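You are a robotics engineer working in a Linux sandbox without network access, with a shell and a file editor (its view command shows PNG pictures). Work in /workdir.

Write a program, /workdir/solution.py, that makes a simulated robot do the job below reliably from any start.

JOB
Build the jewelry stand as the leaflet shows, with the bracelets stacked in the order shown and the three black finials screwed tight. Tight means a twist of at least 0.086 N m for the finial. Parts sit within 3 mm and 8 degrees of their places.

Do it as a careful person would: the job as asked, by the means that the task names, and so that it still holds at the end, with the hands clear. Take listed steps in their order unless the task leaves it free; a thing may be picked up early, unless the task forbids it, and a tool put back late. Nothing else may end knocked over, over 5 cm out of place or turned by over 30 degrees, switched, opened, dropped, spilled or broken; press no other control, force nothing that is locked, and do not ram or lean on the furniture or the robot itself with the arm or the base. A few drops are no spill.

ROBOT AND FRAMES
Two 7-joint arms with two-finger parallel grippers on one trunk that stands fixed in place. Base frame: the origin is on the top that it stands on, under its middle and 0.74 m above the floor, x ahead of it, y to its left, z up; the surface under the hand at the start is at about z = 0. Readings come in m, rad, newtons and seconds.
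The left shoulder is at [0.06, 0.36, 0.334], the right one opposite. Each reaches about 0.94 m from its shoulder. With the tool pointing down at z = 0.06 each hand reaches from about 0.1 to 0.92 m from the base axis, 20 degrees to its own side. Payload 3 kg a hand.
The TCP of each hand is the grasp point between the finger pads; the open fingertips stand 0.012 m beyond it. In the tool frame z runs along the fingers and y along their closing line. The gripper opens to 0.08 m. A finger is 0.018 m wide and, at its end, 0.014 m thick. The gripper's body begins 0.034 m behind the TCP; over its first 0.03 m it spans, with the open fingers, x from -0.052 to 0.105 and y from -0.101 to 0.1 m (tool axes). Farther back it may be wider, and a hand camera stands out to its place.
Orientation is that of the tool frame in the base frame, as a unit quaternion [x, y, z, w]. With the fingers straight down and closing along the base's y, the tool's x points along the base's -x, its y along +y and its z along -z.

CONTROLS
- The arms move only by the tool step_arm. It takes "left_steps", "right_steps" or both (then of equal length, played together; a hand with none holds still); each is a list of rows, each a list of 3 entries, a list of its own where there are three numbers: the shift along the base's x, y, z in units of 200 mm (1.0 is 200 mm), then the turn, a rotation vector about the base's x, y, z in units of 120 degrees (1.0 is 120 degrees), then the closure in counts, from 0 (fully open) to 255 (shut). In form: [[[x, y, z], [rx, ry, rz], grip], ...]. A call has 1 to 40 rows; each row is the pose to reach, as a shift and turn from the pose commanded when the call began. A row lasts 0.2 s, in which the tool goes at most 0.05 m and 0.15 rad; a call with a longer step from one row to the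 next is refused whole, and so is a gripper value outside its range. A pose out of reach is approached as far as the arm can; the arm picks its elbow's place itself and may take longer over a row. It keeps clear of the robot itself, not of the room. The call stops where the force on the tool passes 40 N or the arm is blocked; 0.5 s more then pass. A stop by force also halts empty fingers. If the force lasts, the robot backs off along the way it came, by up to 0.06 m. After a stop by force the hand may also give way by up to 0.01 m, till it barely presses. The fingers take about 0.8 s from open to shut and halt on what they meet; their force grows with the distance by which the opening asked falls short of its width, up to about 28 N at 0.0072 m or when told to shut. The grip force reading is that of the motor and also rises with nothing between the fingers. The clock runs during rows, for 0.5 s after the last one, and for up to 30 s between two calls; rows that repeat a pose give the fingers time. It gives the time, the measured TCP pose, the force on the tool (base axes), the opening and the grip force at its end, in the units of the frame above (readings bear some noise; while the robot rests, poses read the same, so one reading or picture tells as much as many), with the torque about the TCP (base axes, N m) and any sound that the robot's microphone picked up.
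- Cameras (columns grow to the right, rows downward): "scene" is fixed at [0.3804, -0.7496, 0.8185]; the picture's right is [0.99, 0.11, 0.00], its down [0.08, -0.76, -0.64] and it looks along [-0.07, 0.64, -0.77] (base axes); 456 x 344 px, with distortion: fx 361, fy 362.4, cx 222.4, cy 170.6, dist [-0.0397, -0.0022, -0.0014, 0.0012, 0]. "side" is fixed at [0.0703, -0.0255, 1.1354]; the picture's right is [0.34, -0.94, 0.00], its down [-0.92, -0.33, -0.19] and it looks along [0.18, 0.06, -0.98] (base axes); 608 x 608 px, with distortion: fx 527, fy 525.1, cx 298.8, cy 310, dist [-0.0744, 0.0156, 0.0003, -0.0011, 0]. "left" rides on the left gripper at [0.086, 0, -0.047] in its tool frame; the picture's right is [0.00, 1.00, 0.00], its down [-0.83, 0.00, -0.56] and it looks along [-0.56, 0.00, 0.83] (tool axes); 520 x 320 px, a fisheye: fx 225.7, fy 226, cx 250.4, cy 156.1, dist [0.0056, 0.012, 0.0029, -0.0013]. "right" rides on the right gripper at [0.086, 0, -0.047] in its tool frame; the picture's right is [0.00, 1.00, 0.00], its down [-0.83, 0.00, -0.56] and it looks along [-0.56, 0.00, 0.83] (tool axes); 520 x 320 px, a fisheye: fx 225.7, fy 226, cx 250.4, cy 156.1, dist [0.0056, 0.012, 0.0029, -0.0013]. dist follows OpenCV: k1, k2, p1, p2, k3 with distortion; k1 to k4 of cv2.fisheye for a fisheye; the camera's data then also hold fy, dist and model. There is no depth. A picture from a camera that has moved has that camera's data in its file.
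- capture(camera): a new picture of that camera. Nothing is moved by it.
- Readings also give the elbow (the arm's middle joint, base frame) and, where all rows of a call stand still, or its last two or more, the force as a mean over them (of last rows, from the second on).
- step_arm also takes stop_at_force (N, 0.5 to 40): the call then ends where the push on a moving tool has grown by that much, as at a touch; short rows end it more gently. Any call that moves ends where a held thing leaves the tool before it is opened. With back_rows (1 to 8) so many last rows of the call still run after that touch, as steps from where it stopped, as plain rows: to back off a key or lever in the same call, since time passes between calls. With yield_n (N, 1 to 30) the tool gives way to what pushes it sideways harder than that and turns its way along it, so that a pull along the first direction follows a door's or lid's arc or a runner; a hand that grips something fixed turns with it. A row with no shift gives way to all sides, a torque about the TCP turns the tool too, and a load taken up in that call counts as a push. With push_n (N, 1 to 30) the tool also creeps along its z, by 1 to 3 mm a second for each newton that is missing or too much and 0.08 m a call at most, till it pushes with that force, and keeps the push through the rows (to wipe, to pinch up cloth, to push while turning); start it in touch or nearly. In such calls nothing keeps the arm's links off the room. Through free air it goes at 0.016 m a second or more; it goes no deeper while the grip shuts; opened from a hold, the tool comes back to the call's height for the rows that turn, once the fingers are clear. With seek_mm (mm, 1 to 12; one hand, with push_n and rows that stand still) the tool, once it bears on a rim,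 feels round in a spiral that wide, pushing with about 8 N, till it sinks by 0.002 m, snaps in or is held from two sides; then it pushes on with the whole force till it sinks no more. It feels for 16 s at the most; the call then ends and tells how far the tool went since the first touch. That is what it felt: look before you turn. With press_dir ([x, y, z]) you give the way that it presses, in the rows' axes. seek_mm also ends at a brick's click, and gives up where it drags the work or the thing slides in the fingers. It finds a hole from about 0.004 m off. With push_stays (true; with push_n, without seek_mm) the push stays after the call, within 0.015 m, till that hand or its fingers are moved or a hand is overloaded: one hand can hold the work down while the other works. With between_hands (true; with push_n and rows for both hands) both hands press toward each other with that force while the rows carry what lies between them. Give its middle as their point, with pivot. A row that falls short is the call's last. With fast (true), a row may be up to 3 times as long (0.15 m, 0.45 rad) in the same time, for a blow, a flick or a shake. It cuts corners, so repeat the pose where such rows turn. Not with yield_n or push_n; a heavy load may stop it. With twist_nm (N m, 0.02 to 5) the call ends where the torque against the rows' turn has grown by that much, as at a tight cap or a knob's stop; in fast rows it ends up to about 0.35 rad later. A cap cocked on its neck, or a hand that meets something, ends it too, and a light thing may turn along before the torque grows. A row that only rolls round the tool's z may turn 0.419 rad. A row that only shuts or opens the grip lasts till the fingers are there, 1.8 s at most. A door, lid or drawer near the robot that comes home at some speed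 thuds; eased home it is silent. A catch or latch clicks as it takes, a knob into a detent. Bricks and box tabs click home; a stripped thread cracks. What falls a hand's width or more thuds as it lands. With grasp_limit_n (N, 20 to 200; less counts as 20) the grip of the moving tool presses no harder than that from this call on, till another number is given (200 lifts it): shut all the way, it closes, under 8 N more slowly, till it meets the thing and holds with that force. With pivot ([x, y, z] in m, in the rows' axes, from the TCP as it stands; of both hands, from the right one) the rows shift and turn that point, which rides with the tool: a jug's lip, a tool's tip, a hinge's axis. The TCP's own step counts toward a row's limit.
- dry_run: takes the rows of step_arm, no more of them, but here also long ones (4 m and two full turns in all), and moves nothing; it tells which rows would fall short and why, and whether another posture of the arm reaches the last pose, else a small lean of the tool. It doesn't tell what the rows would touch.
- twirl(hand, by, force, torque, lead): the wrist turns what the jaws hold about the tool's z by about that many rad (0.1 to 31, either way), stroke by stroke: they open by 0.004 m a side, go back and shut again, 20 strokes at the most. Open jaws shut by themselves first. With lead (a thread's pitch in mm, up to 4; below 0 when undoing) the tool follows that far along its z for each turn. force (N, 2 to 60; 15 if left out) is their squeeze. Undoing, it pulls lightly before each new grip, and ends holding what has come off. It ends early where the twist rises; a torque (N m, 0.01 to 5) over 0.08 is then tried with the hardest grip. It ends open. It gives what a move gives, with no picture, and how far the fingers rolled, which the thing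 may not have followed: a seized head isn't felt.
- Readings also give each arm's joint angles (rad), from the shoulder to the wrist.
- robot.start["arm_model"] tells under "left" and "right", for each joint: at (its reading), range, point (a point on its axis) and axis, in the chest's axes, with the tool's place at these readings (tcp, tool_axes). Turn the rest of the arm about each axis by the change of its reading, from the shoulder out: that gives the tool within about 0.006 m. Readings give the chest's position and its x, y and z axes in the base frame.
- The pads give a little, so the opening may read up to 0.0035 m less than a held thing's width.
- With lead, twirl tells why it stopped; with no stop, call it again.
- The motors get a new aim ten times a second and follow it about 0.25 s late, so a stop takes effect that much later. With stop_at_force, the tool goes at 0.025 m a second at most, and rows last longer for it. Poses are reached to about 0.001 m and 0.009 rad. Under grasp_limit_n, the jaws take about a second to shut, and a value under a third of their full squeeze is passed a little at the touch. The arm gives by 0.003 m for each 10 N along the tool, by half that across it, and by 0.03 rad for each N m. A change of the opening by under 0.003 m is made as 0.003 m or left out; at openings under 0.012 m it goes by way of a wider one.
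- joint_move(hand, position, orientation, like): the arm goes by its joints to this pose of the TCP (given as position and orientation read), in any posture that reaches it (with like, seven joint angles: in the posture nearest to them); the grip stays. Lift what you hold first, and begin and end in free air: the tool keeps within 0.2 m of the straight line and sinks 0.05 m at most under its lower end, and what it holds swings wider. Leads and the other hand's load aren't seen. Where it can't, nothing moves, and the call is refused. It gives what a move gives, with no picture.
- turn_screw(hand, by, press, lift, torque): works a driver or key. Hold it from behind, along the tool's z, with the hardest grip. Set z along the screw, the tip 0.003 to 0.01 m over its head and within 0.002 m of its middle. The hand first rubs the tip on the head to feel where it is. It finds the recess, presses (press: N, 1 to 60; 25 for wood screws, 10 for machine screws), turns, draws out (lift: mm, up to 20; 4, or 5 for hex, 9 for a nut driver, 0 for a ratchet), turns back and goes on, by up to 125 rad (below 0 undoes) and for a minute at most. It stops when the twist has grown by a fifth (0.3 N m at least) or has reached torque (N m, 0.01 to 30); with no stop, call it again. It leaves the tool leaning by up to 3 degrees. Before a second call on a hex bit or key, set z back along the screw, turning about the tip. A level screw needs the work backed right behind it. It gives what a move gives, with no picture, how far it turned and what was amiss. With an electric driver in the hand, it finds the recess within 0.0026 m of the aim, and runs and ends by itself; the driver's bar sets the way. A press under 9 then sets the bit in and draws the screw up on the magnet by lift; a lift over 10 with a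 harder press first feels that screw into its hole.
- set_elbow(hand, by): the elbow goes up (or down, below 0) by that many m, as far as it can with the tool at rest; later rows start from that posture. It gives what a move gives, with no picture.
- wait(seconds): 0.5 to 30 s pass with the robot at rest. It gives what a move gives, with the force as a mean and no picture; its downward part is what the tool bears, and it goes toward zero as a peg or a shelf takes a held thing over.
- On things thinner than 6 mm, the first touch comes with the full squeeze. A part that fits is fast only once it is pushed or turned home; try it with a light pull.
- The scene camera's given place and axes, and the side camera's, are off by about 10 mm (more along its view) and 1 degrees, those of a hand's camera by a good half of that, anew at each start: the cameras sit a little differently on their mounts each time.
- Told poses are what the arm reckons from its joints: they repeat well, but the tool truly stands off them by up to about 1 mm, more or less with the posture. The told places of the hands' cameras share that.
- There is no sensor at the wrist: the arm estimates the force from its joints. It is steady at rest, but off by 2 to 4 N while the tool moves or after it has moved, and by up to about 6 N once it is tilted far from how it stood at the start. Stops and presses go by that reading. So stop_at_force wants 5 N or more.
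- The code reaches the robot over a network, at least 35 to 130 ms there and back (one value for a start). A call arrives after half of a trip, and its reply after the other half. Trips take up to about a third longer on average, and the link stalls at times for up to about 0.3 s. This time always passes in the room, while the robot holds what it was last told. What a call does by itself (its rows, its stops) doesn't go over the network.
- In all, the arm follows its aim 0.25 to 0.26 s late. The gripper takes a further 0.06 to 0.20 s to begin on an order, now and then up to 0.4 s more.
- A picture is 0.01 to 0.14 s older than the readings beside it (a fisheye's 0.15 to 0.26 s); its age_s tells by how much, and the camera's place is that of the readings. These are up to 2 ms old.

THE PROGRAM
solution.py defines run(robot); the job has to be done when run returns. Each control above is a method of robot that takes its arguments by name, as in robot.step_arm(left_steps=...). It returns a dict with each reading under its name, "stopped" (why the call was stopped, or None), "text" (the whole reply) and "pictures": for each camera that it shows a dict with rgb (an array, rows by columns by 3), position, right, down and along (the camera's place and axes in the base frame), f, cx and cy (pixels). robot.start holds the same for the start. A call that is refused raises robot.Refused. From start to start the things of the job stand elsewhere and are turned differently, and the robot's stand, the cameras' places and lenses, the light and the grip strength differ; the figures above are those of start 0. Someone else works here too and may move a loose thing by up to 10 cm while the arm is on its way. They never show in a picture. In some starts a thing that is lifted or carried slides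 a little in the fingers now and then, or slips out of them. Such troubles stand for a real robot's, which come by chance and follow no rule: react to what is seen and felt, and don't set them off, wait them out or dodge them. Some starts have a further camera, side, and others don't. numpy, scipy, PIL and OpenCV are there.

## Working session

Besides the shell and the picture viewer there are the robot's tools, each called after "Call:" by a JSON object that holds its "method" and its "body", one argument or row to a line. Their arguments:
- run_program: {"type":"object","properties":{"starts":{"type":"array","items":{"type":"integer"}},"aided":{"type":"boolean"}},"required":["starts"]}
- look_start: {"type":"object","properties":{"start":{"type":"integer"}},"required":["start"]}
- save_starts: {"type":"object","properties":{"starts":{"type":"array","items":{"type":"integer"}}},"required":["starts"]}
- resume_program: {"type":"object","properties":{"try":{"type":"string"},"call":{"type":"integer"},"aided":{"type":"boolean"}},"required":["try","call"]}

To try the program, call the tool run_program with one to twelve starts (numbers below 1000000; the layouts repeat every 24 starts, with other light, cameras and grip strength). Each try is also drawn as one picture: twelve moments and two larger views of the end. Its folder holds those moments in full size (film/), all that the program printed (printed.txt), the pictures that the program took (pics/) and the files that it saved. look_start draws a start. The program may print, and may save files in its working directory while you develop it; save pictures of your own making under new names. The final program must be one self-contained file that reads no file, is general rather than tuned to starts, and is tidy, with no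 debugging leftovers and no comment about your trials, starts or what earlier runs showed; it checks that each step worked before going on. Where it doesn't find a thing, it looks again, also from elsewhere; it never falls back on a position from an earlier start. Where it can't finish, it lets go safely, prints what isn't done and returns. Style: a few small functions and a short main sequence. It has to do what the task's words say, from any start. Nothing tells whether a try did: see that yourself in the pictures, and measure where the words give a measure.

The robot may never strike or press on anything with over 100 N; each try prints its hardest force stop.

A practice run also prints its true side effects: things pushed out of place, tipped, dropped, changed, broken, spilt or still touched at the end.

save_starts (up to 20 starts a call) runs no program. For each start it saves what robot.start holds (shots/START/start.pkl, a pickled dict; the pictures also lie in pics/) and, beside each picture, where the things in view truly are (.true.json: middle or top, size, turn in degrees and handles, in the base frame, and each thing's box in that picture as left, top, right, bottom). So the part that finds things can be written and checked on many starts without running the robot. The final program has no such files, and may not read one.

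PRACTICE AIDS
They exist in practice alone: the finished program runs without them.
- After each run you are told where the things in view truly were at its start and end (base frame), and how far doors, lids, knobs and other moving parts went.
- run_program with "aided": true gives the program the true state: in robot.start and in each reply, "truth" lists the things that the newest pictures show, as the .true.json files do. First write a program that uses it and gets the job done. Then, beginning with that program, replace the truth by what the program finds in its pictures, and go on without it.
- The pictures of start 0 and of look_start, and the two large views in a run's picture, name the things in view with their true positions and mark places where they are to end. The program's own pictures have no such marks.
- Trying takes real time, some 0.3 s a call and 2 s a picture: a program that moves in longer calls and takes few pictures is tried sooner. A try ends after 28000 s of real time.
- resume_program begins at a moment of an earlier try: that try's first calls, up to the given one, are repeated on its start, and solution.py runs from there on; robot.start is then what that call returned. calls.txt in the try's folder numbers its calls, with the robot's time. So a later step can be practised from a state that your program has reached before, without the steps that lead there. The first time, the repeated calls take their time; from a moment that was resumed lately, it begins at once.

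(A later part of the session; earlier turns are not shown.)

```bash
cd /workdir && wc -l src/*.py && cat src/70_handling.py
```

```text
   95 src/00_head.py
  150 src/10_shapes.py
   48 src/15_kinds.py
  197 src/20_vision.py
   75 src/30_kin.py
   98 src/40_arm.py
  182 src/50_room.py
  361 src/60_bench.py
  318 src/70_handling.py
   36 src/80_fit.py
  380 src/82_work.py
   32 src/90_main.py
 1972 total
# ------------------------------------------------------------------ taking and putting down

DETOUR = 6.0  # the cost of putting a part down once more on its way
DEEPER = 3 * MM  # how much lower the hand grips a finial to screw it down
STROKES = 1.5, 1.0, 0.6  # the turns by which it may do so
SHOVE = 8 * MM  # the steps in which a push is thought through
TIPPING = 0.05  # the opening with which a bar is tipped over
PITCHES = np.array([0, 12, -12, 22, -22, -29, 33, 44]) * DEG
SKEWS = np.array([0, 20, -20, 40, -40, 55, -55]) * DEG


@dataclass
class Grasp:
    cost: float
    tool: np.ndarray
    hover: np.ndarray
    hold: np.ndarray
    opening: float
    exact: bool


def handles(part):
    """(cost, spot, yaw, skew) for the places to pinch a part; the pinch turns it by the skew."""
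    kind, pose = part.kind, part.pose
    along = pose[:3, 0 if kind.turns == 2 or lean(pose) < 12 * DEG else 2]
    yaw = np.arctan2(along[1], along[0])
    height = kind.grip * MM if lean(pose) < 12 * DEG or kind.turns == 4 else kind.shape.middle[2]
    if kind.turns == 2:
        for off, skew, k in product((0, 0.026, -0.026, 0.05, -0.05), SKEWS, range(2)):
            spot = carried(pose, np.array([off, 0, 0.005])) + (kind.grip * MM - 0.005) * Z * (lean(pose) < 1)
            yield 40 * abs(off) + 4 * abs(skew), spot, yaw + k * np.pi + skew, skew
    elif part.toppled:
        for share, skew, k in product((1, 0.7, 0.45, 0.2), SKEWS, range(2)):
            yield 6 * (1 - share) + 16 * abs(skew), carried(pose, share * height * Z), yaw + k * np.pi + skew, skew
    else:
        for angle in np.arange(kind.turns) * 2 * np.pi / kind.turns:
            across = abs(np.sin(lean(pose)) * np.sin(angle))
            if across < 0.45 or kind.small:
                yield 6 * across, carried(pose, height * Z), yaw + angle, 0


def grasp_at(bench, part, handle, pitch, variation):
    """The way to take a part by a handle, if the fingers get a hold there."""
    (cost, spot, yaw, skew), kind = handle, part.kind
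    aside, up, turned, tipped, slant, roll = variation * [0.006 * (1 + (kind.turns == 2)), 0.012, 0.17, 0.1, 0.6, 0.35]
    skew, pitch = skew + turned * (kind.turns != ROUND), pitch + tipped
    roll = (roll - roll.clip(-0.1, 0.1)) * kind.small
    tool = shift(spot + abs(up) * (kind.turns != 2) * Z) @ downward(yaw + turned, pitch)
    tool = tool @ shift(aside * X) @ turn(roll * X)
    x, y, _ = carried(inv(tool), part.skin).T
    sides = np.percentile(y[abs(x) <= max(0.012, abs(x).min())], [0, 100])
    tool, opening = tool @ shift(sides.mean() * Y), min(WIDE, np.ptp(sides) + 0.01)
    squeezed = shift(place(tool)) @ turn(skew * Z + roll * tool[:3, 0]) @ shift(-place(tool)) @ part.pose
    if kind.turns == 4:  # the pads turn a post till they lie on its faces
        askew = np.arctan2(*tool[:3, 1] @ squeezed[:3, 1::-1])
        squeezed = squeezed @ turn(((askew + np.pi / 4) % (np.pi / 2) - np.pi / 4) * Z)
    across = np.linspace(-1, 1, 19) * (opening / 2 + 0.016)
    tips = carried(tool, np.array(list(product((-0.01, 0, 0.01), across, [0.012]))))
    raised = max(0, (bench.ground(tips) - tips[:, 2]).max() + 1.6 * MM)
    tool = shift(raised * Z) @ tool
    held, palm = carried(inv(tool) @ squeezed, kind.shape.skin), hand_boxes(WIDE)[:len(HAND_BOXES), :, None]
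    bite = 0.012 - held[abs(held[:, 0]) < 0.008, 2].min(initial=1)
    if kind.turns == ROUND and lean(part.pose) > 1:  # the fingertips must get down to a round part's axis
        bite = min(bite, 0.016 - carried(inv(tool), spot)[2])
    if bite < 5 * MM or ((held > palm[:, 0]) & (held < palm[:, 1])).all(-1).any():
        return None
    back = unit((-tool[:3, 2] if abs(pitch) > 20 * DEG else Z) + slant * tool[:3, 0])
    back = Z if kind.turns == 4 and not part.toppled else back
    flat = kind.turns == 4 or lean(part.pose) < (0.5 if kind.small else 12) * DEG
    exact = flat and not (roll or abs(skew) > 0.2 or kind.turns == 2 and (cost or aside))
    cost += 4 * abs(pitch) + 150 * raised + 3 * ramp(bite, 8 * MM, 5 * MM) + norm(variation) + DETOUR * (not exact)
    cost += bench.whim * CHANCE.random()
    return Grasp(cost, tool, shift(0.055 * back) @ tool, inv(tool) @ squeezed, opening, exact)


def lifting_gap(room, part, grasp):
    """The room that a part has to spare while it is pinched and lifted."""
    wedged = min(3 * MM, room.body_gap(part) - 1.5 * MM)
    return min(room.body_gap(Body(part.shape, (grasp.tool + share * (grasp.hover - grasp.tool)) @ grasp.hold))
               - (wedged if share < 1 else 5 * MM) for share in np.linspace(0, 1, 5))


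def grasps(room, part, cramped):
    """The regular grasps on a part or, where it is cramped, variations bred to leave the hand more room."""
    def rated(way, variation):
        grasp = grasp_at(room.bench, part, *way, variation)
        if not (grasp and cramped):
            return -1, way, variation, grasp
        gap = min(room.hand_gap(grasp.tool + share * (grasp.hover - grasp.tool), grasp.opening, True) - share * 3.5 * MM
                  for share in (0, 0.5, 1))
        gap = min(gap, 2 * MM + 3 * lifting_gap(room, part, grasp))
        return gap - (gap > -0.015 and room.posture_for(grasp.hover, grasp.tool)[1] is None), way, variation, grasp

    pitches = np.r_[PITCHES, [1, -0.8, -1] if part.toppled and part.middle[2] > 0.04 else []]
    pool = [rated(way, np.zeros(6)) for way in product(handles(part), pitches)]
    for count in (40, 20, 10, 10, 10) * cramped:
        pool = sorted(pool, key=lambda entry: -entry[0])[:count]
        pool += [rated(way, CHANCE.normal(variation, 0.1 + count / 80).clip(-1, 1))
                 for _, way, variation, _ in pool * (160 // count)]
    return [(grasp.cost, grasp) for *_, grasp in pool if grasp]


def approach(room, tool, hover, opening):
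    """(cost, posture) for hovering so that the hand can go straight in to a pose."""
    gap = room.hand_gap(tool, opening, True)
    for share in (0.2, 0.55):
        gap = min(gap, room.hand_gap(tool + share * (hover - tool), opening, True)) if gap > 1.5 * MM else 0
    if gap < 1.5 * MM or room.hand_gap(hover, opening) < 5 * MM:
        return RULED_OUT
    strain, posture = room.posture_for(hover, tool)
    return strain + 1.5 * ramp(gap, 12 * MM, 0), posture


def widest_stroke(room, posture, tool):
    """How far the hand can turn to and fro about a finial that it has put on."""
    linkage, tool = room.arm.linkage, shift(-DEEPER * Z) @ tool
    posture = linkage.followed(posture, tool, 2)[-1]
    for stroke in STROKES:
        passed = np.concatenate([linkage.followed(posture, nudged(tool, spin(side * (stroke / 2 + 0.1))), 4)
                                 for side in (1, -1)])
        if (linkage.slack(passed).min() > 0.03 and room.link_gaps(passed).min() > 5 * MM
                and all(room.hand_gap(swept, 0.033) > 2 * MM for swept in linkage.frames(passed)[2])):
            return stroke
    return 0


def plan_put(room, kind, hold, poses, rise, screwing=False):
    """(cost, (pose, posture)) for bringing a held part down to the best of these poses."""
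    def price(pose):
        tool = pose @ inv(hold)
        cost, posture = approach(room, tool, shift(rise * Z) @ tool, min(WIDE, (kind.width + 10) * MM))
        if screwing and posture is not None:
            stroke = widest_stroke(room, posture, tool)
            cost += 3 * (1.5 - stroke) if stroke else np.inf
        return cost, (pose, posture)

    def averted(tool):
        return 1 + unit(place(tool) - room.arm.linkage.shoulder)[:2] @ tool[:2, 0]

    options = [(0.5 * averted(pose @ inv(hold)) + room.bench.whim * CHANCE.random(), pose) for pose in poses]
    return cheapest(options, price)


def ways_round(kind, pose):
    return [pose @ turn(2 * np.pi * k / kind.turns * Z) for k in range(kind.turns)]


def plan_seat(room, kind, hold, seat):
    """Like plan_put. A part that seems gripped a little too deep is allowed for by the sense of touch."""
    hold = hold @ shift(-np.clip(kind.grip * MM - inv(hold)[2, 3], 0, 4 * MM) * Z)
    poses = ways_round(kind, seat.pose @ turn(-heading(inv(hold)) * (kind.turns == ROUND) * Z))
    if kind.thread:
        poses = [pose for pose in poses if abs((pose @ inv(hold))[:3, 1] @ seat.pose[:3, 0]) < 0.55]
    return plan_put(room, kind, hold, poses, (kind.entry - seat.short + 25) * MM, kind.thread > 0)


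def resting(kind, hold):
    """The turn in which to put a held part down: as nearly upright as the hand can, or lying if it would topple."""
    def allowed(pitch):
        hand, part = (carried(downward(0, pitch), points)[:, 2].min()
                      for points in (hand_corners(WIDE), carried(hold, kind.shape.skin)))
        return PITCHES.min() <= pitch <= PITCHES.max() or hand > part + 3 * MM

    poses = [downward(0, pitch) @ hold for pitch in filter(allowed, np.arange(-38, 56) * DEG)]
    best = min(poses, key=lambda pose: abs(pose[2, 0]) if kind.turns == 2 else lean(pose))
    if kind.topple and lean(best) > 0.8 * kind.steady:
        return min(poses, key=lambda pose: abs(lean(pose) - kind.topple * DEG))
    return best


def plan_take(room, part, seat, cramped):
    """(cost, (grasp, posture over it, whether the part can go straight to its seat)) for the best grasp."""
    fitting = {}

    def price(grasp):
        cost, posture = approach(room, grasp.tool, grasp.hover, grasp.opening)
        if posture is None or lifting_gap(room, part, grasp) < 0:
            return RULED_OUT
        pitch = tuple(grasp.hold[[0, 2], 2].round(1))
        if grasp.exact and pitch not in fitting:
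            fitting[pitch] = plan_seat(room, part.kind, grasp.hold, seat)[0]
        if grasp.exact and fitting[pitch] < DETOUR:
            return cost + fitting[pitch], (grasp, posture, True)
        topple = 10 * lean(resting(part.kind, grasp.hold)) * (part.kind.turns != 2)
        return cost + DETOUR * (grasp.exact + part.moves) + topple, (grasp, posture, False)

    return cheapest(grasps(room, part, cramped), price)


def plan_tip(room, bar):
    """(tool, posture over it, push) for tipping a rolled bar with a fingertip. Off the mat it would only slide."""
    way = unit(np.cross(bar.pose[:3, 0], Z))
    way *= -1 if way @ bar.pose[:3, 2] > 0 else 1
    fallen, hub = Body(BAR, shift(0.016 * way) @ bar.pose), carried(bar.pose, BAR.solids[0].skin)
    ground = room.bench.ground(np.r_[bar.skin, fallen.skin])
    if abs(ground - MAT_TOP * MM).max() > MM or room.body_gap(fallen) < 5 * MM:
        return None
    start = np.r_[hub.mean(0)[:2], ground[0] + 0.016] + (TIPPING / 2 - 3 * MM + ((hub - hub.mean(0)) @ way).min()) * way
    push = 0.018 * way + 0.015 * Z

    def price(tool):
        cost, posture = approach(room, tool, shift(0.055 * Z) @ tool, TIPPING)
        return (cost, (tool, posture, push)) if room.hand_gap(shift(push) @ tool, TIPPING) > 3 * MM else RULED_OUT

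    return cheapest([(4 * abs(pitch), shift(start) @ downward(heading(bar.pose) + yaw, pitch))
                     for yaw, pitch in product((0, np.pi), PITCHES[:3])], price)[1]


def shoved(room, part, spot, way):
    """The poses through which a part goes while a spot on it is pushed along, till it meets something."""
    def touches(pose):
        skin = carried(pose, part.shape.skin[::3])
        clear = skin[:, 2] - room.bench.ground(skin)
        return np.mean((clear < -3 * MM) | (room.tree.query(skin, distance_upper_bound=FAR)[0] < np.minimum(clear, 2 * MM)))

    pose, at_first = part.pose, touches(part.pose)
    while touches(pose) < at_first + 0.015 and norm(turn_between(part.pose, pose)) < 1:
        yield pose
        lever = (spot - carried(pose, part.shape.middle)) * [1, 1, 0]
        swing = np.cross(lever, SHOVE * way) / (lever @ lever + part.shape.radius ** 2 / 3)
        pose, spot = shift(spot + SHOVE * way) @ turn(swing) @ shift(-spot) @ pose, spot + SHOVE * way


def chance_shove(room, part):
    """A push with a fingertip, drawn by chance and cut to the room: (tool, opening, push, the part's new pose)."""
    spot, opening = CHANCE.choice(part.skin), CHANCE.choice((0.014, WIDE))
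    way = turn(CHANCE.normal() ** 3 / 2 * Z)[:3, :3] @ unit((part.middle - spot) * [1, 1, 0])
    lane = part.skin[abs(np.cross(part.skin - spot, way)[:, 2]) < 0.011]
    spot = lane[(lane @ way).argmin()]
    tool = downward(CHANCE.uniform(0, 2 * np.pi), CHANCE.uniform(PITCHES.min(), PITCHES.max()))
    tip = carried(tool, np.array(list(product((-0.009, 0.009), (opening / 2, opening / 2 + 0.014), (0.012, 0)))))
    start = spot - tip.mean(0) - (((tip - tip.mean(0)) @ way).max() + SHOVE / 2) * way
    start[2] = max(room.bench.ground(start + tip).max(), lane[:, 2].max() - 0.012) + 2 * MM - tip[:, 2].min()
    tool, shove = shift(start) @ tool, None
    for count, pose in zip(range(1, 25), shoved(room, part, spot, way) if room.hand_gap(tool, opening, True) > 2 * MM else []):
        push = (count - 0.5) * SHOVE * way
        if room.hand_gap(shift(push) @ tool, opening, True) < 2 * MM:
            break
        shove = tool, opening, push, pose
    return shove


def plan_shove(room, part):
    """(cost, (tool, opening, push, posture over it)) for the push that leaves most room to grip a part."""
    def cramp(pose):
        gaps = [room.hand_gap(pose @ inv(part.pose) @ grasp.tool, grasp.opening, True) for grasp in samples]
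        return 2 - (min(max(gaps), 0.01) + np.mean(gaps)) / FAR

    def price(shove):
        tool, opening, push, _ = shove
        for back in (Z, -tool[:3, 2], *(unit(Z + side * tool[:3, 0]) for side in (0.4, -0.4, 0.8, -0.8))):
            posture = approach(room, tool, shift(0.055 * back) @ tool, opening)[1]
            if posture is not None and room.posture_for(tool, shift(push) @ tool)[1] is not None:
                return 0, (tool, opening, push, posture)
        return RULED_OUT

    samples = CHANCE.choice([grasp for _, grasp in grasps(room, part, False) if abs(grasp.tool[2, 0]) < 0.4], 30)
    shoves = filter(None, (chance_shove(room, part) for _ in range(6000)))
    shoves = list(islice((shove for shove in shoves if norm(shove[2]) > 2 * SHOVE), 250))
    print("  shoves", len(shoves), "cramp now %.2f" % cramp(part.pose))  # DEV
    return cheapest([(cramp(shove[3]) + 0.05 * room.bench.whim * CHANCE.random(), shove) for shove in shoves], price, 0)


def stretch(arm, point):
    reach = norm((point - arm.linkage.shoulder)[:2])
    return 3 * reach + 25 * max(0, reach - 0.62)


def choose(bench, parts, seat, cramped=False):
    """The arm and the part that suit a seat best, and whether they get the part seated, or else on its foot."""
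    def price(pair):
        arm, part = pair
        cost, plan = plan_take(Room(bench, arm, part, parked=True), part, seat, cramped)
        rights = plan and part.toppled and not Part(part.kind, resting(part.kind, plan[0].hold)).toppled
        return cost, plan and (arm, part, plan[2] or rights)

    return cheapest([(2 * stretch(arm, part.middle) + stretch(arm, place(seat.pose)), (arm, part))
                     for arm, part in product(bench.arms, parts)], price)[1]


def free_spots(room, kind, hold):
    """(cost, poses) for the level, free spots near the arm where a held part could be put down."""
    bench, rest = room.bench, resting(kind, hold)
    rest[:3, 3] = 0
    rest = rest @ shift(-kind.shape.middle)
    hand = carried(rest @ inv(hold), hand_corners(WIDE))
    rest = shift(-min(carried(rest, kind.shape.skin)[:, 2].min(), hand[:, 2].min() - 1.2 * MM) * Z) @ rest
    for x, y in product(np.arange(-0.1, 0.11, 0.025), np.arange(-0.55, 0.56, 0.025)):
        spot = carried(bench.mat.pose, np.array([x, y, 0]))
        spot[2] = bench.ground(spot)
        reach, gap = norm((spot - room.arm.linkage.shoulder)[:2]), room.tree.query(spot)[0]
        if 0.3 < reach < 0.78 and gap > kind.width * MM / 2 + 0.018 and spot[2] < 0.01:
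            cramp = 3 * ramp(gap - kind.shape.radius, 0.06, -0.03) + 2 * ramp(reach, 0.35, 0.3) + 2 * (spot[2] == 0)
            yield (stretch(room.arm, spot) + cramp + bench.whim * CHANCE.random(),
                   [shift(spot) @ turn(k * np.pi / 6 * Z) @ rest for k in range(12)])


def plan_rest(room, kind, hold, seat):
    """(pose, posture) for putting a held part down where a hand can take it to its seat."""
    def roomy(pose):
        part = Part(kind, pose)
        return (room.bench.level_under(part, 0.008 + 0.014 * (lean(pose) > 0.2)) and room.body_gap(part) > 0.018
                and (not part.rolled or plan_tip(room, part)))

    def price(poses):
        cost, plan = plan_put(room, kind, hold, filter(roomy, poses), 0.04)
        if plan and seat:
            part = Part(kind, plan[0])
            onward = choose(room.bench, [part if part.toppled else Part(kind, room.bench.upright(part))], seat)
            cost += DETOUR * (not (onward and onward[2]))
        return cost, plan

    plan = cheapest(free_spots(room, kind, hold), price, 1.0)[1]
    if plan is None:
        raise Trouble(f"there is no free spot for the {kind.name}")
    return plan
```

```bash
cd /workdir && cat src/82_work.py src/90_main.py
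```

```text
# ------------------------------------------------------------------ the moves

TIGHT = 0.086  # N m
CENTRED = 1.8 * MM  # how far off the column's middle a bracelet is left alone
THREAD = 6 * 2 * np.pi  # the turn that takes a finial down its stud
UNITS = np.array([MM] * 3 + [DEG] * 3)  # DEV


def fit_hold(arm, views):
    """Fit how the held part sits in the fingers, in which it may have slid or swung. Tells whether that shows."""
    def fitted(start, swing, handicap):
        body = Body(kind.shape, start @ arm.gripped)
        refine(body, views, [3, 2, 3, *swing], (), (7, 5, 3), axes=np.eye(4))
        fit = refine(body, views, [1.5, 1.5, 1.5, *swing], (), (3, 2, 1.5), axes=np.eye(4))
        return fit - handicap, body.pose if handicap else arm.gripped, body.pose

    kind = arm.load.kind
    if kind.small:
        return True
    index, old = views[0].index, arm.gripped  # DEV
    views = [View(arm, view.picture, np.eye(4), view.opening) for view in views]
    fits = [fitted(shift(-slid * MM * arm.tool[2, :3]), [0.3, 0.7, 0.3], 0.06 * bool(slid))
            for slid in np.arange(0, kind.grip / 6 + 1, 3)]
    widest = 90 if kind.topple and fits[0][0] < 0.5 else 18
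    fits += [fitted(turn(swung * DEG * Y), [3 if kind.width > 50 else 0.3, 3, 0.3], 0.2)
             for swung in range(-widest, widest + 1, 6)]
    fit, arm.gripped, arm.hold = max(fits, key=lambda f: f[0])
    arm.load.pose = arm.tool @ arm.hold
    print("  hold v%d fit %.2f alt %.2f w %.1f" % (index, fits[0][0], max(f[0] for f in fits[1:]), arm.opening / MM), step_between(old, arm.hold) / UNITS, "SLID" * int(fit > fits[0][0]))  # DEV
    return fit > 0.42 - 0.1 * arm.load.moves


def hover_over(bench, arm, part, posture, opening):
    """Go to a posture over a loose part and make sure that it has not been moved meanwhile."""
    arm.grip(opening)
    Room(bench, arm).travel(posture)
    sure = evidence(Body(part.shape, part.pose), [arm.look()], [1, 1] + [0.1] * 4, (2, 2, 1.5), bench.besides(part))
    print("  hover v%d sure %.2f" % (len(LOG) - 1, sure), "pitch %.0f" % (np.arcsin(arm.tool[2, 0]) / DEG))  # DEV
    if sure < 0.04:
        raise Trouble(f"the {part.kind.name} has moved")


def take(bench, arm, part, seat):
    """Pick a loose part up, if possible so that it can go straight to its seat."""
    room = Room(bench, arm, part)
    plan = plan_take(room, part, seat, False)[1] or plan_take(room, part, seat, True)[1]
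    if plan is None:
        raise Trouble(f"the {part.kind.name} cannot be gripped where it lies")
    grasp, posture, direct = plan
    hover_over(bench, arm, part, posture, grasp.opening)
    touched = arm.slide(grasp.tool, 4 * MM, stop_at_force=12)["stopped"]
    if norm(place(arm.tool) - place(grasp.tool)) > (3 if touched or direct else 7) * MM:
        raise Trouble(f"the fingers met something on their way down to the {part.kind.name}")
    arm.grip(0)
    print("  gripped", step_between(grasp.tool, arm.tool) / UNITS, arm.force, arm.opening, direct)  # DEV
    if not 0.45 * part.kind.width * MM < arm.opening < grasp.opening - 2 * MM:
        raise Trouble(f"the fingers missed the {part.kind.name}")
    hold = grasp.hold if arm.opening < (part.kind.width + 2) * MM else inv(grasp.tool) @ part.pose
    strayed = step_between(np.eye(4), inv(arm.tool) @ grasp.tool) * [1, 0, 1, 0, 1, 0]  # the pads undo the rest
    arm.load, arm.well_held = part, direct and arm.opening > 0.7 * part.kind.width * MM
    arm.gripped = arm.hold = nudged(np.eye(4), strayed) @ hold
    arm.slide(grasp.hover, 6 * MM, stop_at_force=15)
    arm.well_held &= fit_hold(arm, [arm.look()])


def let_go(arm):
    """Open the fingers if they are shut, and go back to where the hand last hovered."""
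    arm.load = None
    if arm.closure == 255:
        arm.grip(min(WIDE, arm.opening + 0.011))
    arm.slide(arm.hover, 8 * MM)


def set_down(bench, arm, seat):
    """Put the held part down on a free spot, from where it can be taken better."""
    part, room = arm.load, Room(bench, arm)
    pose, posture = plan_rest(room, part.kind, arm.hold, seat)
    tool = pose @ inv(arm.hold)
    room.travel(posture)
    fit_hold(arm, [arm.look()])
    arm.slide(shift(-MM * Z) @ tool, 2 * MM, stop_at_force=7)
    print("  set down", part.middle / MM, "lean %.0f" % (lean(part.pose) / DEG), (arm.tool - tool)[2, 3] / MM)  # DEV
    if (arm.tool - tool)[2, 3] > (6 + 10 * bench.whim) * MM:
        raise Trouble(f"something lies where the {part.kind.name} was to be put down")
    let_go(arm)
    part.moves += 1
    if lean(part.pose) < part.kind.steady:
        part.pose = bench.upright(part)
    if part.moves > 2:
        raise Trouble(f"the {part.kind.name} has been put down again and again")


def tip_over(bench, arm, bar):
    """Push a bar on by a quarter turn. Tells whether it lay where that can be done."""
    plan = plan_tip(Room(bench, arm, bar), bar)
    if plan:
        tool, posture, push = plan
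        hover_over(bench, arm, bar, posture, TIPPING)
        if not arm.slide(tool, 4 * MM, stop_at_force=12)["stopped"]:
            arm.slide(shift(push) @ tool, (4 + 8 * bench.whim) * MM)
            bar.pose = shift(push * [1, 1, 0]) @ bench.upright(bar)
        let_go(arm)
    return bool(plan)


def lower(arm, goal, pace):
    """Bring the held part in line with a pose, and then down to it or till it touches."""
    step = step_between(arm.load.pose, goal)
    if norm(step[3:]) > 0.8 * DEG:
        step = step_between(arm.tool, goal @ inv(arm.hold))
    else:
        step[3:] = 0
    lined_up = int(max(norm(step[:2]) / 0.005, norm(step[3:]) / 0.04)) + 1
    down = min(40 - lined_up, int(abs(step[2]) / pace) + 1)
    steps = [step * [1, 1, 0, 1, 1, 1] * k / lined_up for k in range(1, lined_up)]
    return arm.steps(steps + [step * [1, 1, (k + 1) / down, 1, 1, 1] for k in range(down)], stop_at_force=7)


def seat_offset(bench, seat, views):
    """How well the views show a seat's carrier, and how far off its reckoned place they have the seat."""
    carrier = Body(seat.carrier.shape, seat.carrier.pose)
    doubt = [2, 2, 1, *LEVEL[1:], 0.2] if carrier.shape is BASE else [2, 2, *LEVEL, 1]
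    fit = refine(carrier, views, doubt, (), (6, 4, 3, 2, 1.5), bench.besides(seat.carrier))
    offset = place(carrier.pose @ inv(seat.carrier.pose) @ seat.home - seat.home)
    print("  carrier fit %.2f" % fit, offset / MM, "v%d" % views[0].index)  # DEV
    return fit, (offset - (0.4 * offset).clip(-0.7 * MM, 0.7 * MM)) * (fit > 0.35)


def take_aim(bench, arm, seat):
    """Hover over a seat and view it from both sides of the held part. Gives the pose that the part must reach."""
    room, views = Room(bench, arm), []
    plan = plan_seat(room, seat.kind, arm.hold, seat)[1]
    if plan is None:
        return None
    room.travel(plan[1])
    for side in (1, -1):
        for aside, down in ((20, 10), (20, 0), (10, 0), (0, 0)):
            tool = shift(-down * MM * Z) @ arm.hover @ shift(side * aside * MM * Y)
            if room.gap(arm.linkage.followed(arm.joints, tool, 2)[-1]) > 6 * MM:
                break
        arm.slide(tool, 0.01)
        views.append(arm.look())
    fit_hold(arm, views)
    fit, offset = seat_offset(bench, seat, views)
    if 0 < fit < 0.4 - 0.15 * bench.whim or norm(offset) > 7 * MM:
        raise Trouble(f"the seat of the {seat.kind.name} is not where it was")
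    return shift(offset) @ plan[0]


def peck(arm, seat, goal):
    """Lower the held part to a pose or till it touches. Gives the height (mm) that is left."""
    kind = seat.kind
    lower(arm, shift((kind.snug - kind.thread + 6) * MM * Z) @ goal, 3 * MM)
    lower(arm, shift(-4 * MM * (not seat.short) * Z) @ goal, 1.2 * MM)
    print("  peck left %.1f" % ((arm.load.pose - goal)[2, 3] / MM), arm.force, step_between(goal, arm.load.pose) / UNITS)  # DEV
    return (arm.load.pose - goal)[2, 3] / MM


def put_in(bench, arm, seat):
    """Bring the held part into its seat, feeling round for it if need be. Tells whether that could be done."""
    def back_off(height):
        arm.slide(shift(height * MM * Z) @ arm.tool, 3 * MM)

    kind = seat.kind
    for ring in (1.2, 2.2):
        goal = take_aim(bench, arm, seat)
        if goal is None:
            return False
        lower(arm, shift((kind.entry + 10 - seat.short) * MM * Z) @ goal, 3 * MM)
        entered = kind.snug / 2 + 1.5
        if kind.thread:  # a finial that has caught must not be lifted again, so first feel where the stud ends
            entered = peck(arm, seat, shift(6 * MM * arm.tool[:3, 1]) @ goal) - 2
            back_off(6)
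        for aside in [0 * X] + [turn(angle * Z)[:3, 0] for angle in np.arange(0, 6, 1.5 / ring)]:
            left = peck(arm, seat, shift(ring * MM * aside) @ goal)
            if left < entered:
                arm.hover = shift((arm.hover - arm.tool)[2, 3] * Z) @ arm.tool
                return True
            back_off(6 + max(0, kind.snug - kind.thread - left))
            if left > kind.entry + 8:
                break
        arm.slide(arm.hover, 5 * MM)
    return False


def run_down(arm, start, stroke, wide):
    """Run a finial down its stud in strokes: back with the fingers open, and forth with them shut."""
    angles = np.r_[np.linspace(0, stroke, int(stroke / (0.14 if abs(start[2, 0]) > 0.1 else 0.38)) + 2), stroke]
    to_and_fro, openings = [spin(angle) for angle in np.r_[angles, stroke - angles]], np.repeat([wide, 0], len(angles))
    left, astray = int(THREAD / stroke), True
    while left:
        arm.grip(wide)
        if astray:
            arm.slide(start)
        count = min(left, 40 // len(to_and_fro))
        left, astray = left - count, arm.steps(to_and_fro * count, list(openings) * count)["stopped"]
        if arm.opening < wide / 2 and not astray:
            raise Trouble("the finial is not on its stud")


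def bears_twist(arm, middle, wide):
    """Turn a finial on a little. Tells whether it stopped the hand with well over the twist that makes it tight."""
    arm.grip(wide)
    for angle in (0.35, 0.25):
        arm.slide(nudged(middle, spin(angle)))
    arm.grip(0)
    stopped = arm.steps([spin(-0.05 * (k + 1)) for k in range(11)], twist_nm=3 * TIGHT)["stopped"]
    print("%.2f%s" % (0.25 - turn_between(middle, arm.tool)[2], "*" * ("torque" in str(stopped))), end=" ")  # DEV
    return "torque" in str(stopped)


def screw_tight(bench, arm, finial):
    """Screw a finial down, with the fingers keeping off the next bar. Tells whether it bore the twist twice running."""
    arm.load, finial.fallen, wide = None, True, (finial.kind.width + 7) * MM
    middle = downward(heading(arm.tool) + np.pi, np.arcsin(arm.tool[2, 0]) * (abs(arm.tool[2, 0]) > 0.1))
    middle[:3, 3] = place(finial.pose) + (finial.kind.grip * MM - DEEPER) * Z
    stroke = widest_stroke(Room(bench, arm, finial), arm.joints, shift(DEEPER * Z) @ middle) or min(STROKES)
    run_down(arm, nudged(middle, spin(-stroke / 2)), stroke, wide)
    tight = any(bears_twist(arm, middle, wide) and bears_twist(arm, middle, wide) for _ in range(40))
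    print("screw", stroke, "%.2f" % np.arcsin(middle[2, 0]))  # DEV
    arm.grip(wide)
    arm.slide(middle)
    return tight


def misfit(bench, part, views):
    """How far to the side of its place the views show a part, or None if they do not show it there."""
    seat = part.seat
    fit, offset = seat_offset(bench, seat, views)
    seen = Body(part.shape, shift(offset) @ seat.home)
    sure = evidence(seen, views, [3, 3, 0.7 + seat.kind.thread, 1, 1, 5], (6, 4, 3, 2, 1.5), bench.besides(part))
    off = place(seen.pose - seat.home) - offset
    print("  seated v%d sure %.2f" % (views[0].index, sure), step_between(shift(offset) @ seat.home, seen.pose) / UNITS, tr(lambda t: norm(t["centre"] - seen.middle) < 0.009))  # DEV
    return off * [1, 1, 0] if fit > 0.35 and sure > part.kind.proof and norm(off) < 7 * MM else None


def check_seat(bench, arm, part):
    """See a part in its place, from where the hand is or else from where nothing hides it."""
    if misfit(bench, part, [arm.look()]) is None and misfit(bench, part, look_closely(bench, arm, part)) is None:
        raise Trouble(f"the {part.kind.name} does not sit in its place")


def reach_for(bench, part, options, opening):
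    """Bring a hand down to the best of these (cost, tool) poses at a fitted part. Gives its arm."""
    def price(option):
        room, tool = option
        cost, posture = approach(room, tool, shift(0.045 * Z) @ tool, opening)
        return cost, (room.arm, tool, posture)

    rooms = [Room(bench, arm, part, parked=True) for arm in bench.arms]
    plan = cheapest([(cost + stretch(room.arm, part.middle) + bench.whim * CHANCE.random(), (room, tool))
                     for room, (cost, tool) in product(rooms, options)], price)[1]
    if plan is None:
        raise Trouble(f"the fitted {part.kind.name} is out of reach")
    arm, tool, posture = plan
    make_way(bench, arm)
    arm.grip(opening)
    Room(bench, arm).travel(posture)
    if arm.slide(tool, 3 * MM, stop_at_force=9)["stopped"]:
        let_go(arm)
        raise Trouble(f"the fingers met something on their way down to the fitted {part.kind.name}")
    return arm


def centre(bench, bracelet):
    """A bracelet has much play on the column; the fingertips push it to the middle."""
    def beside(angle, pitch):
        return (shift(place(home) + 0.011 * Z) @ turn(angle * Z) @ shift((bracelet.kind.width / 2 + 7) * MM * X)
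                @ downward(np.pi * (pitch < 0), pitch) @ shift(-0.009 * np.sign(pitch), 0, -0.012))

    home = bracelet.seat.home
    arm = min(bench.arms, key=lambda arm: stretch(arm, place(home)) + bench.whim * CHANCE.random())
    for _ in range(3):
        make_way(bench, arm)
        off = misfit(bench, bracelet, look_closely(bench, arm, bracelet))
        if off is None:
            break
        if norm(off) < CENTRED:
            return
        options = [(4 * abs(aside) + abs(pitch), beside(np.arctan2(off[1], off[0]) + aside, pitch))
                   for aside, pitch in product(np.arange(-5, 6) * 0.2, PITCHES[1:6])]
        arm = reach_for(bench, bracelet, options, 0.014)
        start = arm.tool
        arm.slide(shift(7.5 * MM * unit(place(home - start) * [1, 1, 0])) @ start, 1.5 * MM, stop_at_force=7)
        arm.slide(start, 4 * MM)
        let_go(arm)
    raise Trouble(f"the {bracelet.kind.name} does not show in the middle of the column")


def square_up(bench, bar):
    """Screwing drags a bar round within its play; a pinch on one of its arms turns it back in line."""
    arm = reach_for(bench, bar, [(4 * abs(pitch), bar.pose @ shift(off, 0, 0.012) @ downward(yaw, pitch))
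                                 for off, yaw, pitch in product((0.035, -0.035), (0, np.pi), PITCHES)], 0.034)
    arm.grip(0)
    in_line = 7 * MM < arm.opening < 10.5 * MM
    print("  pinch", arm.opening, arm.force)  # DEV
    let_go(arm)
    if not in_line:
        raise Trouble("a bar does not come in line with the base")


def advance(bench, seat):
    """Bring a part to a seat, or into a better position for that. Tells whether the seat is filled."""
    kind = seat.kind
    arm = next((arm for arm in bench.arms if arm.load), None)
    if arm is None:
        parts = [part for part in bench.loose if part.kind is kind]
        in_the_way = [part for part in parts if bench.on_base(part)]
        choices = (choose(bench, some, seat, cramped) for some, cramped in product((in_the_way, parts), (False, True)))
        choice = next(filter(None, choices), None)
        if choice is None:
            bench.forget(*parts)
            raise Trouble(f"no {kind.name} is in sight and within reach")
        arm, part, _ = choice
        print(kind.name, arm.name, part.middle / MM)  # DEV
        make_way(bench, arm)
        inspect(bench, arm, part)
        if part.rolled and tip_over(bench, arm, part):
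            return False
        take(bench, arm, part, seat)
    part = arm.load
    make_way(bench, arm)
    try:
        if not (arm.well_held and put_in(bench, arm, seat)):
            set_down(bench, arm, seat)
            return False
    except Trouble:
        if arm.load or norm((part.middle - place(seat.home))[:2]) > 5 * MM:
            raise
        part.pose = seat.pose  # it slipped right over its seat and may have dropped in
    tight = kind.thread and screw_tight(bench, arm, part)
    let_go(arm)
    part.pose, part.seat = seat.home, seat
    if not tight:
        check_seat(bench, arm, part)
    bench.loose.remove(part)
    bench.fitted.append(part)
    if kind.thread and not tight:
        print(f"Not done: the finial on the {seat.carrier.kind.name} did not come tight.")
    if kind.shape in BRACELETS.values():
        attempt(bench, centre, part)
    return True


def draw_back(bench):
    for arm in bench.arms:
        if arm.load:
            arm.slide(arm.hover, 4 * MM)
        else:
            let_go(arm)


def recover(bench):
    """Get the hands clear, and find the base and the loose parts anew."""
    draw_back(bench)
    views = look_around(bench)
    follow_base(bench, views)
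    take_stock(bench, views)


def fill(bench, seats):
    """Fill the seats of one step; one that gives trouble waits till the others have had their turn."""
    bench.whim, troubled = 0, False
    for _ in range(8 + 3 * len(seats)):
        try:
            if troubled:
                recover(bench)
            troubled = False
            if advance(bench, seats[0]):
                seats.pop(0)
        except Trouble as trouble:
            print(f"Trying again: {trouble}.")
            bench.whim, troubled = bench.whim + 0.7, True
            if not (isinstance(trouble, Slip) or any(arm.load for arm in bench.arms)):
                seats.append(seats.pop(0))
        if not seats:
            return
    raise Trouble(f"the {seats[0].kind.name} could not be fitted")


# ------------------------------------------------------------------ the job

def build(bench):
    get_bearings(bench)
    for seats in leaflet(bench):
        fill(bench, seats)
    for part in bench.fitted:
        if part.shape in BRACELETS.values():
            attempt(bench, centre, part)
        elif part.shape is BAR:
            attempt(bench, square_up, part)


def stand_clear(bench):
    """Put down what is still held, and take both hands out of the way."""
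    draw_back(bench)
    for arm in bench.arms:
        if arm.load:
            set_down(bench, arm, None)
    for arm in bench.arms:
        make_way(bench, arm)


def run(robot):
    bench = Bench(robot)
    try:
        build(bench)
    except Trouble as trouble:
        left = [name for name, kind in KINDS.items() if sum(part.kind is kind for part in bench.fitted) < kind.count]
        print(f"Not done: {trouble}. Still to be fitted: {', '.join(left) or 'nothing'}.")
    if bench.base:
        attempt(bench, stand_clear)
```

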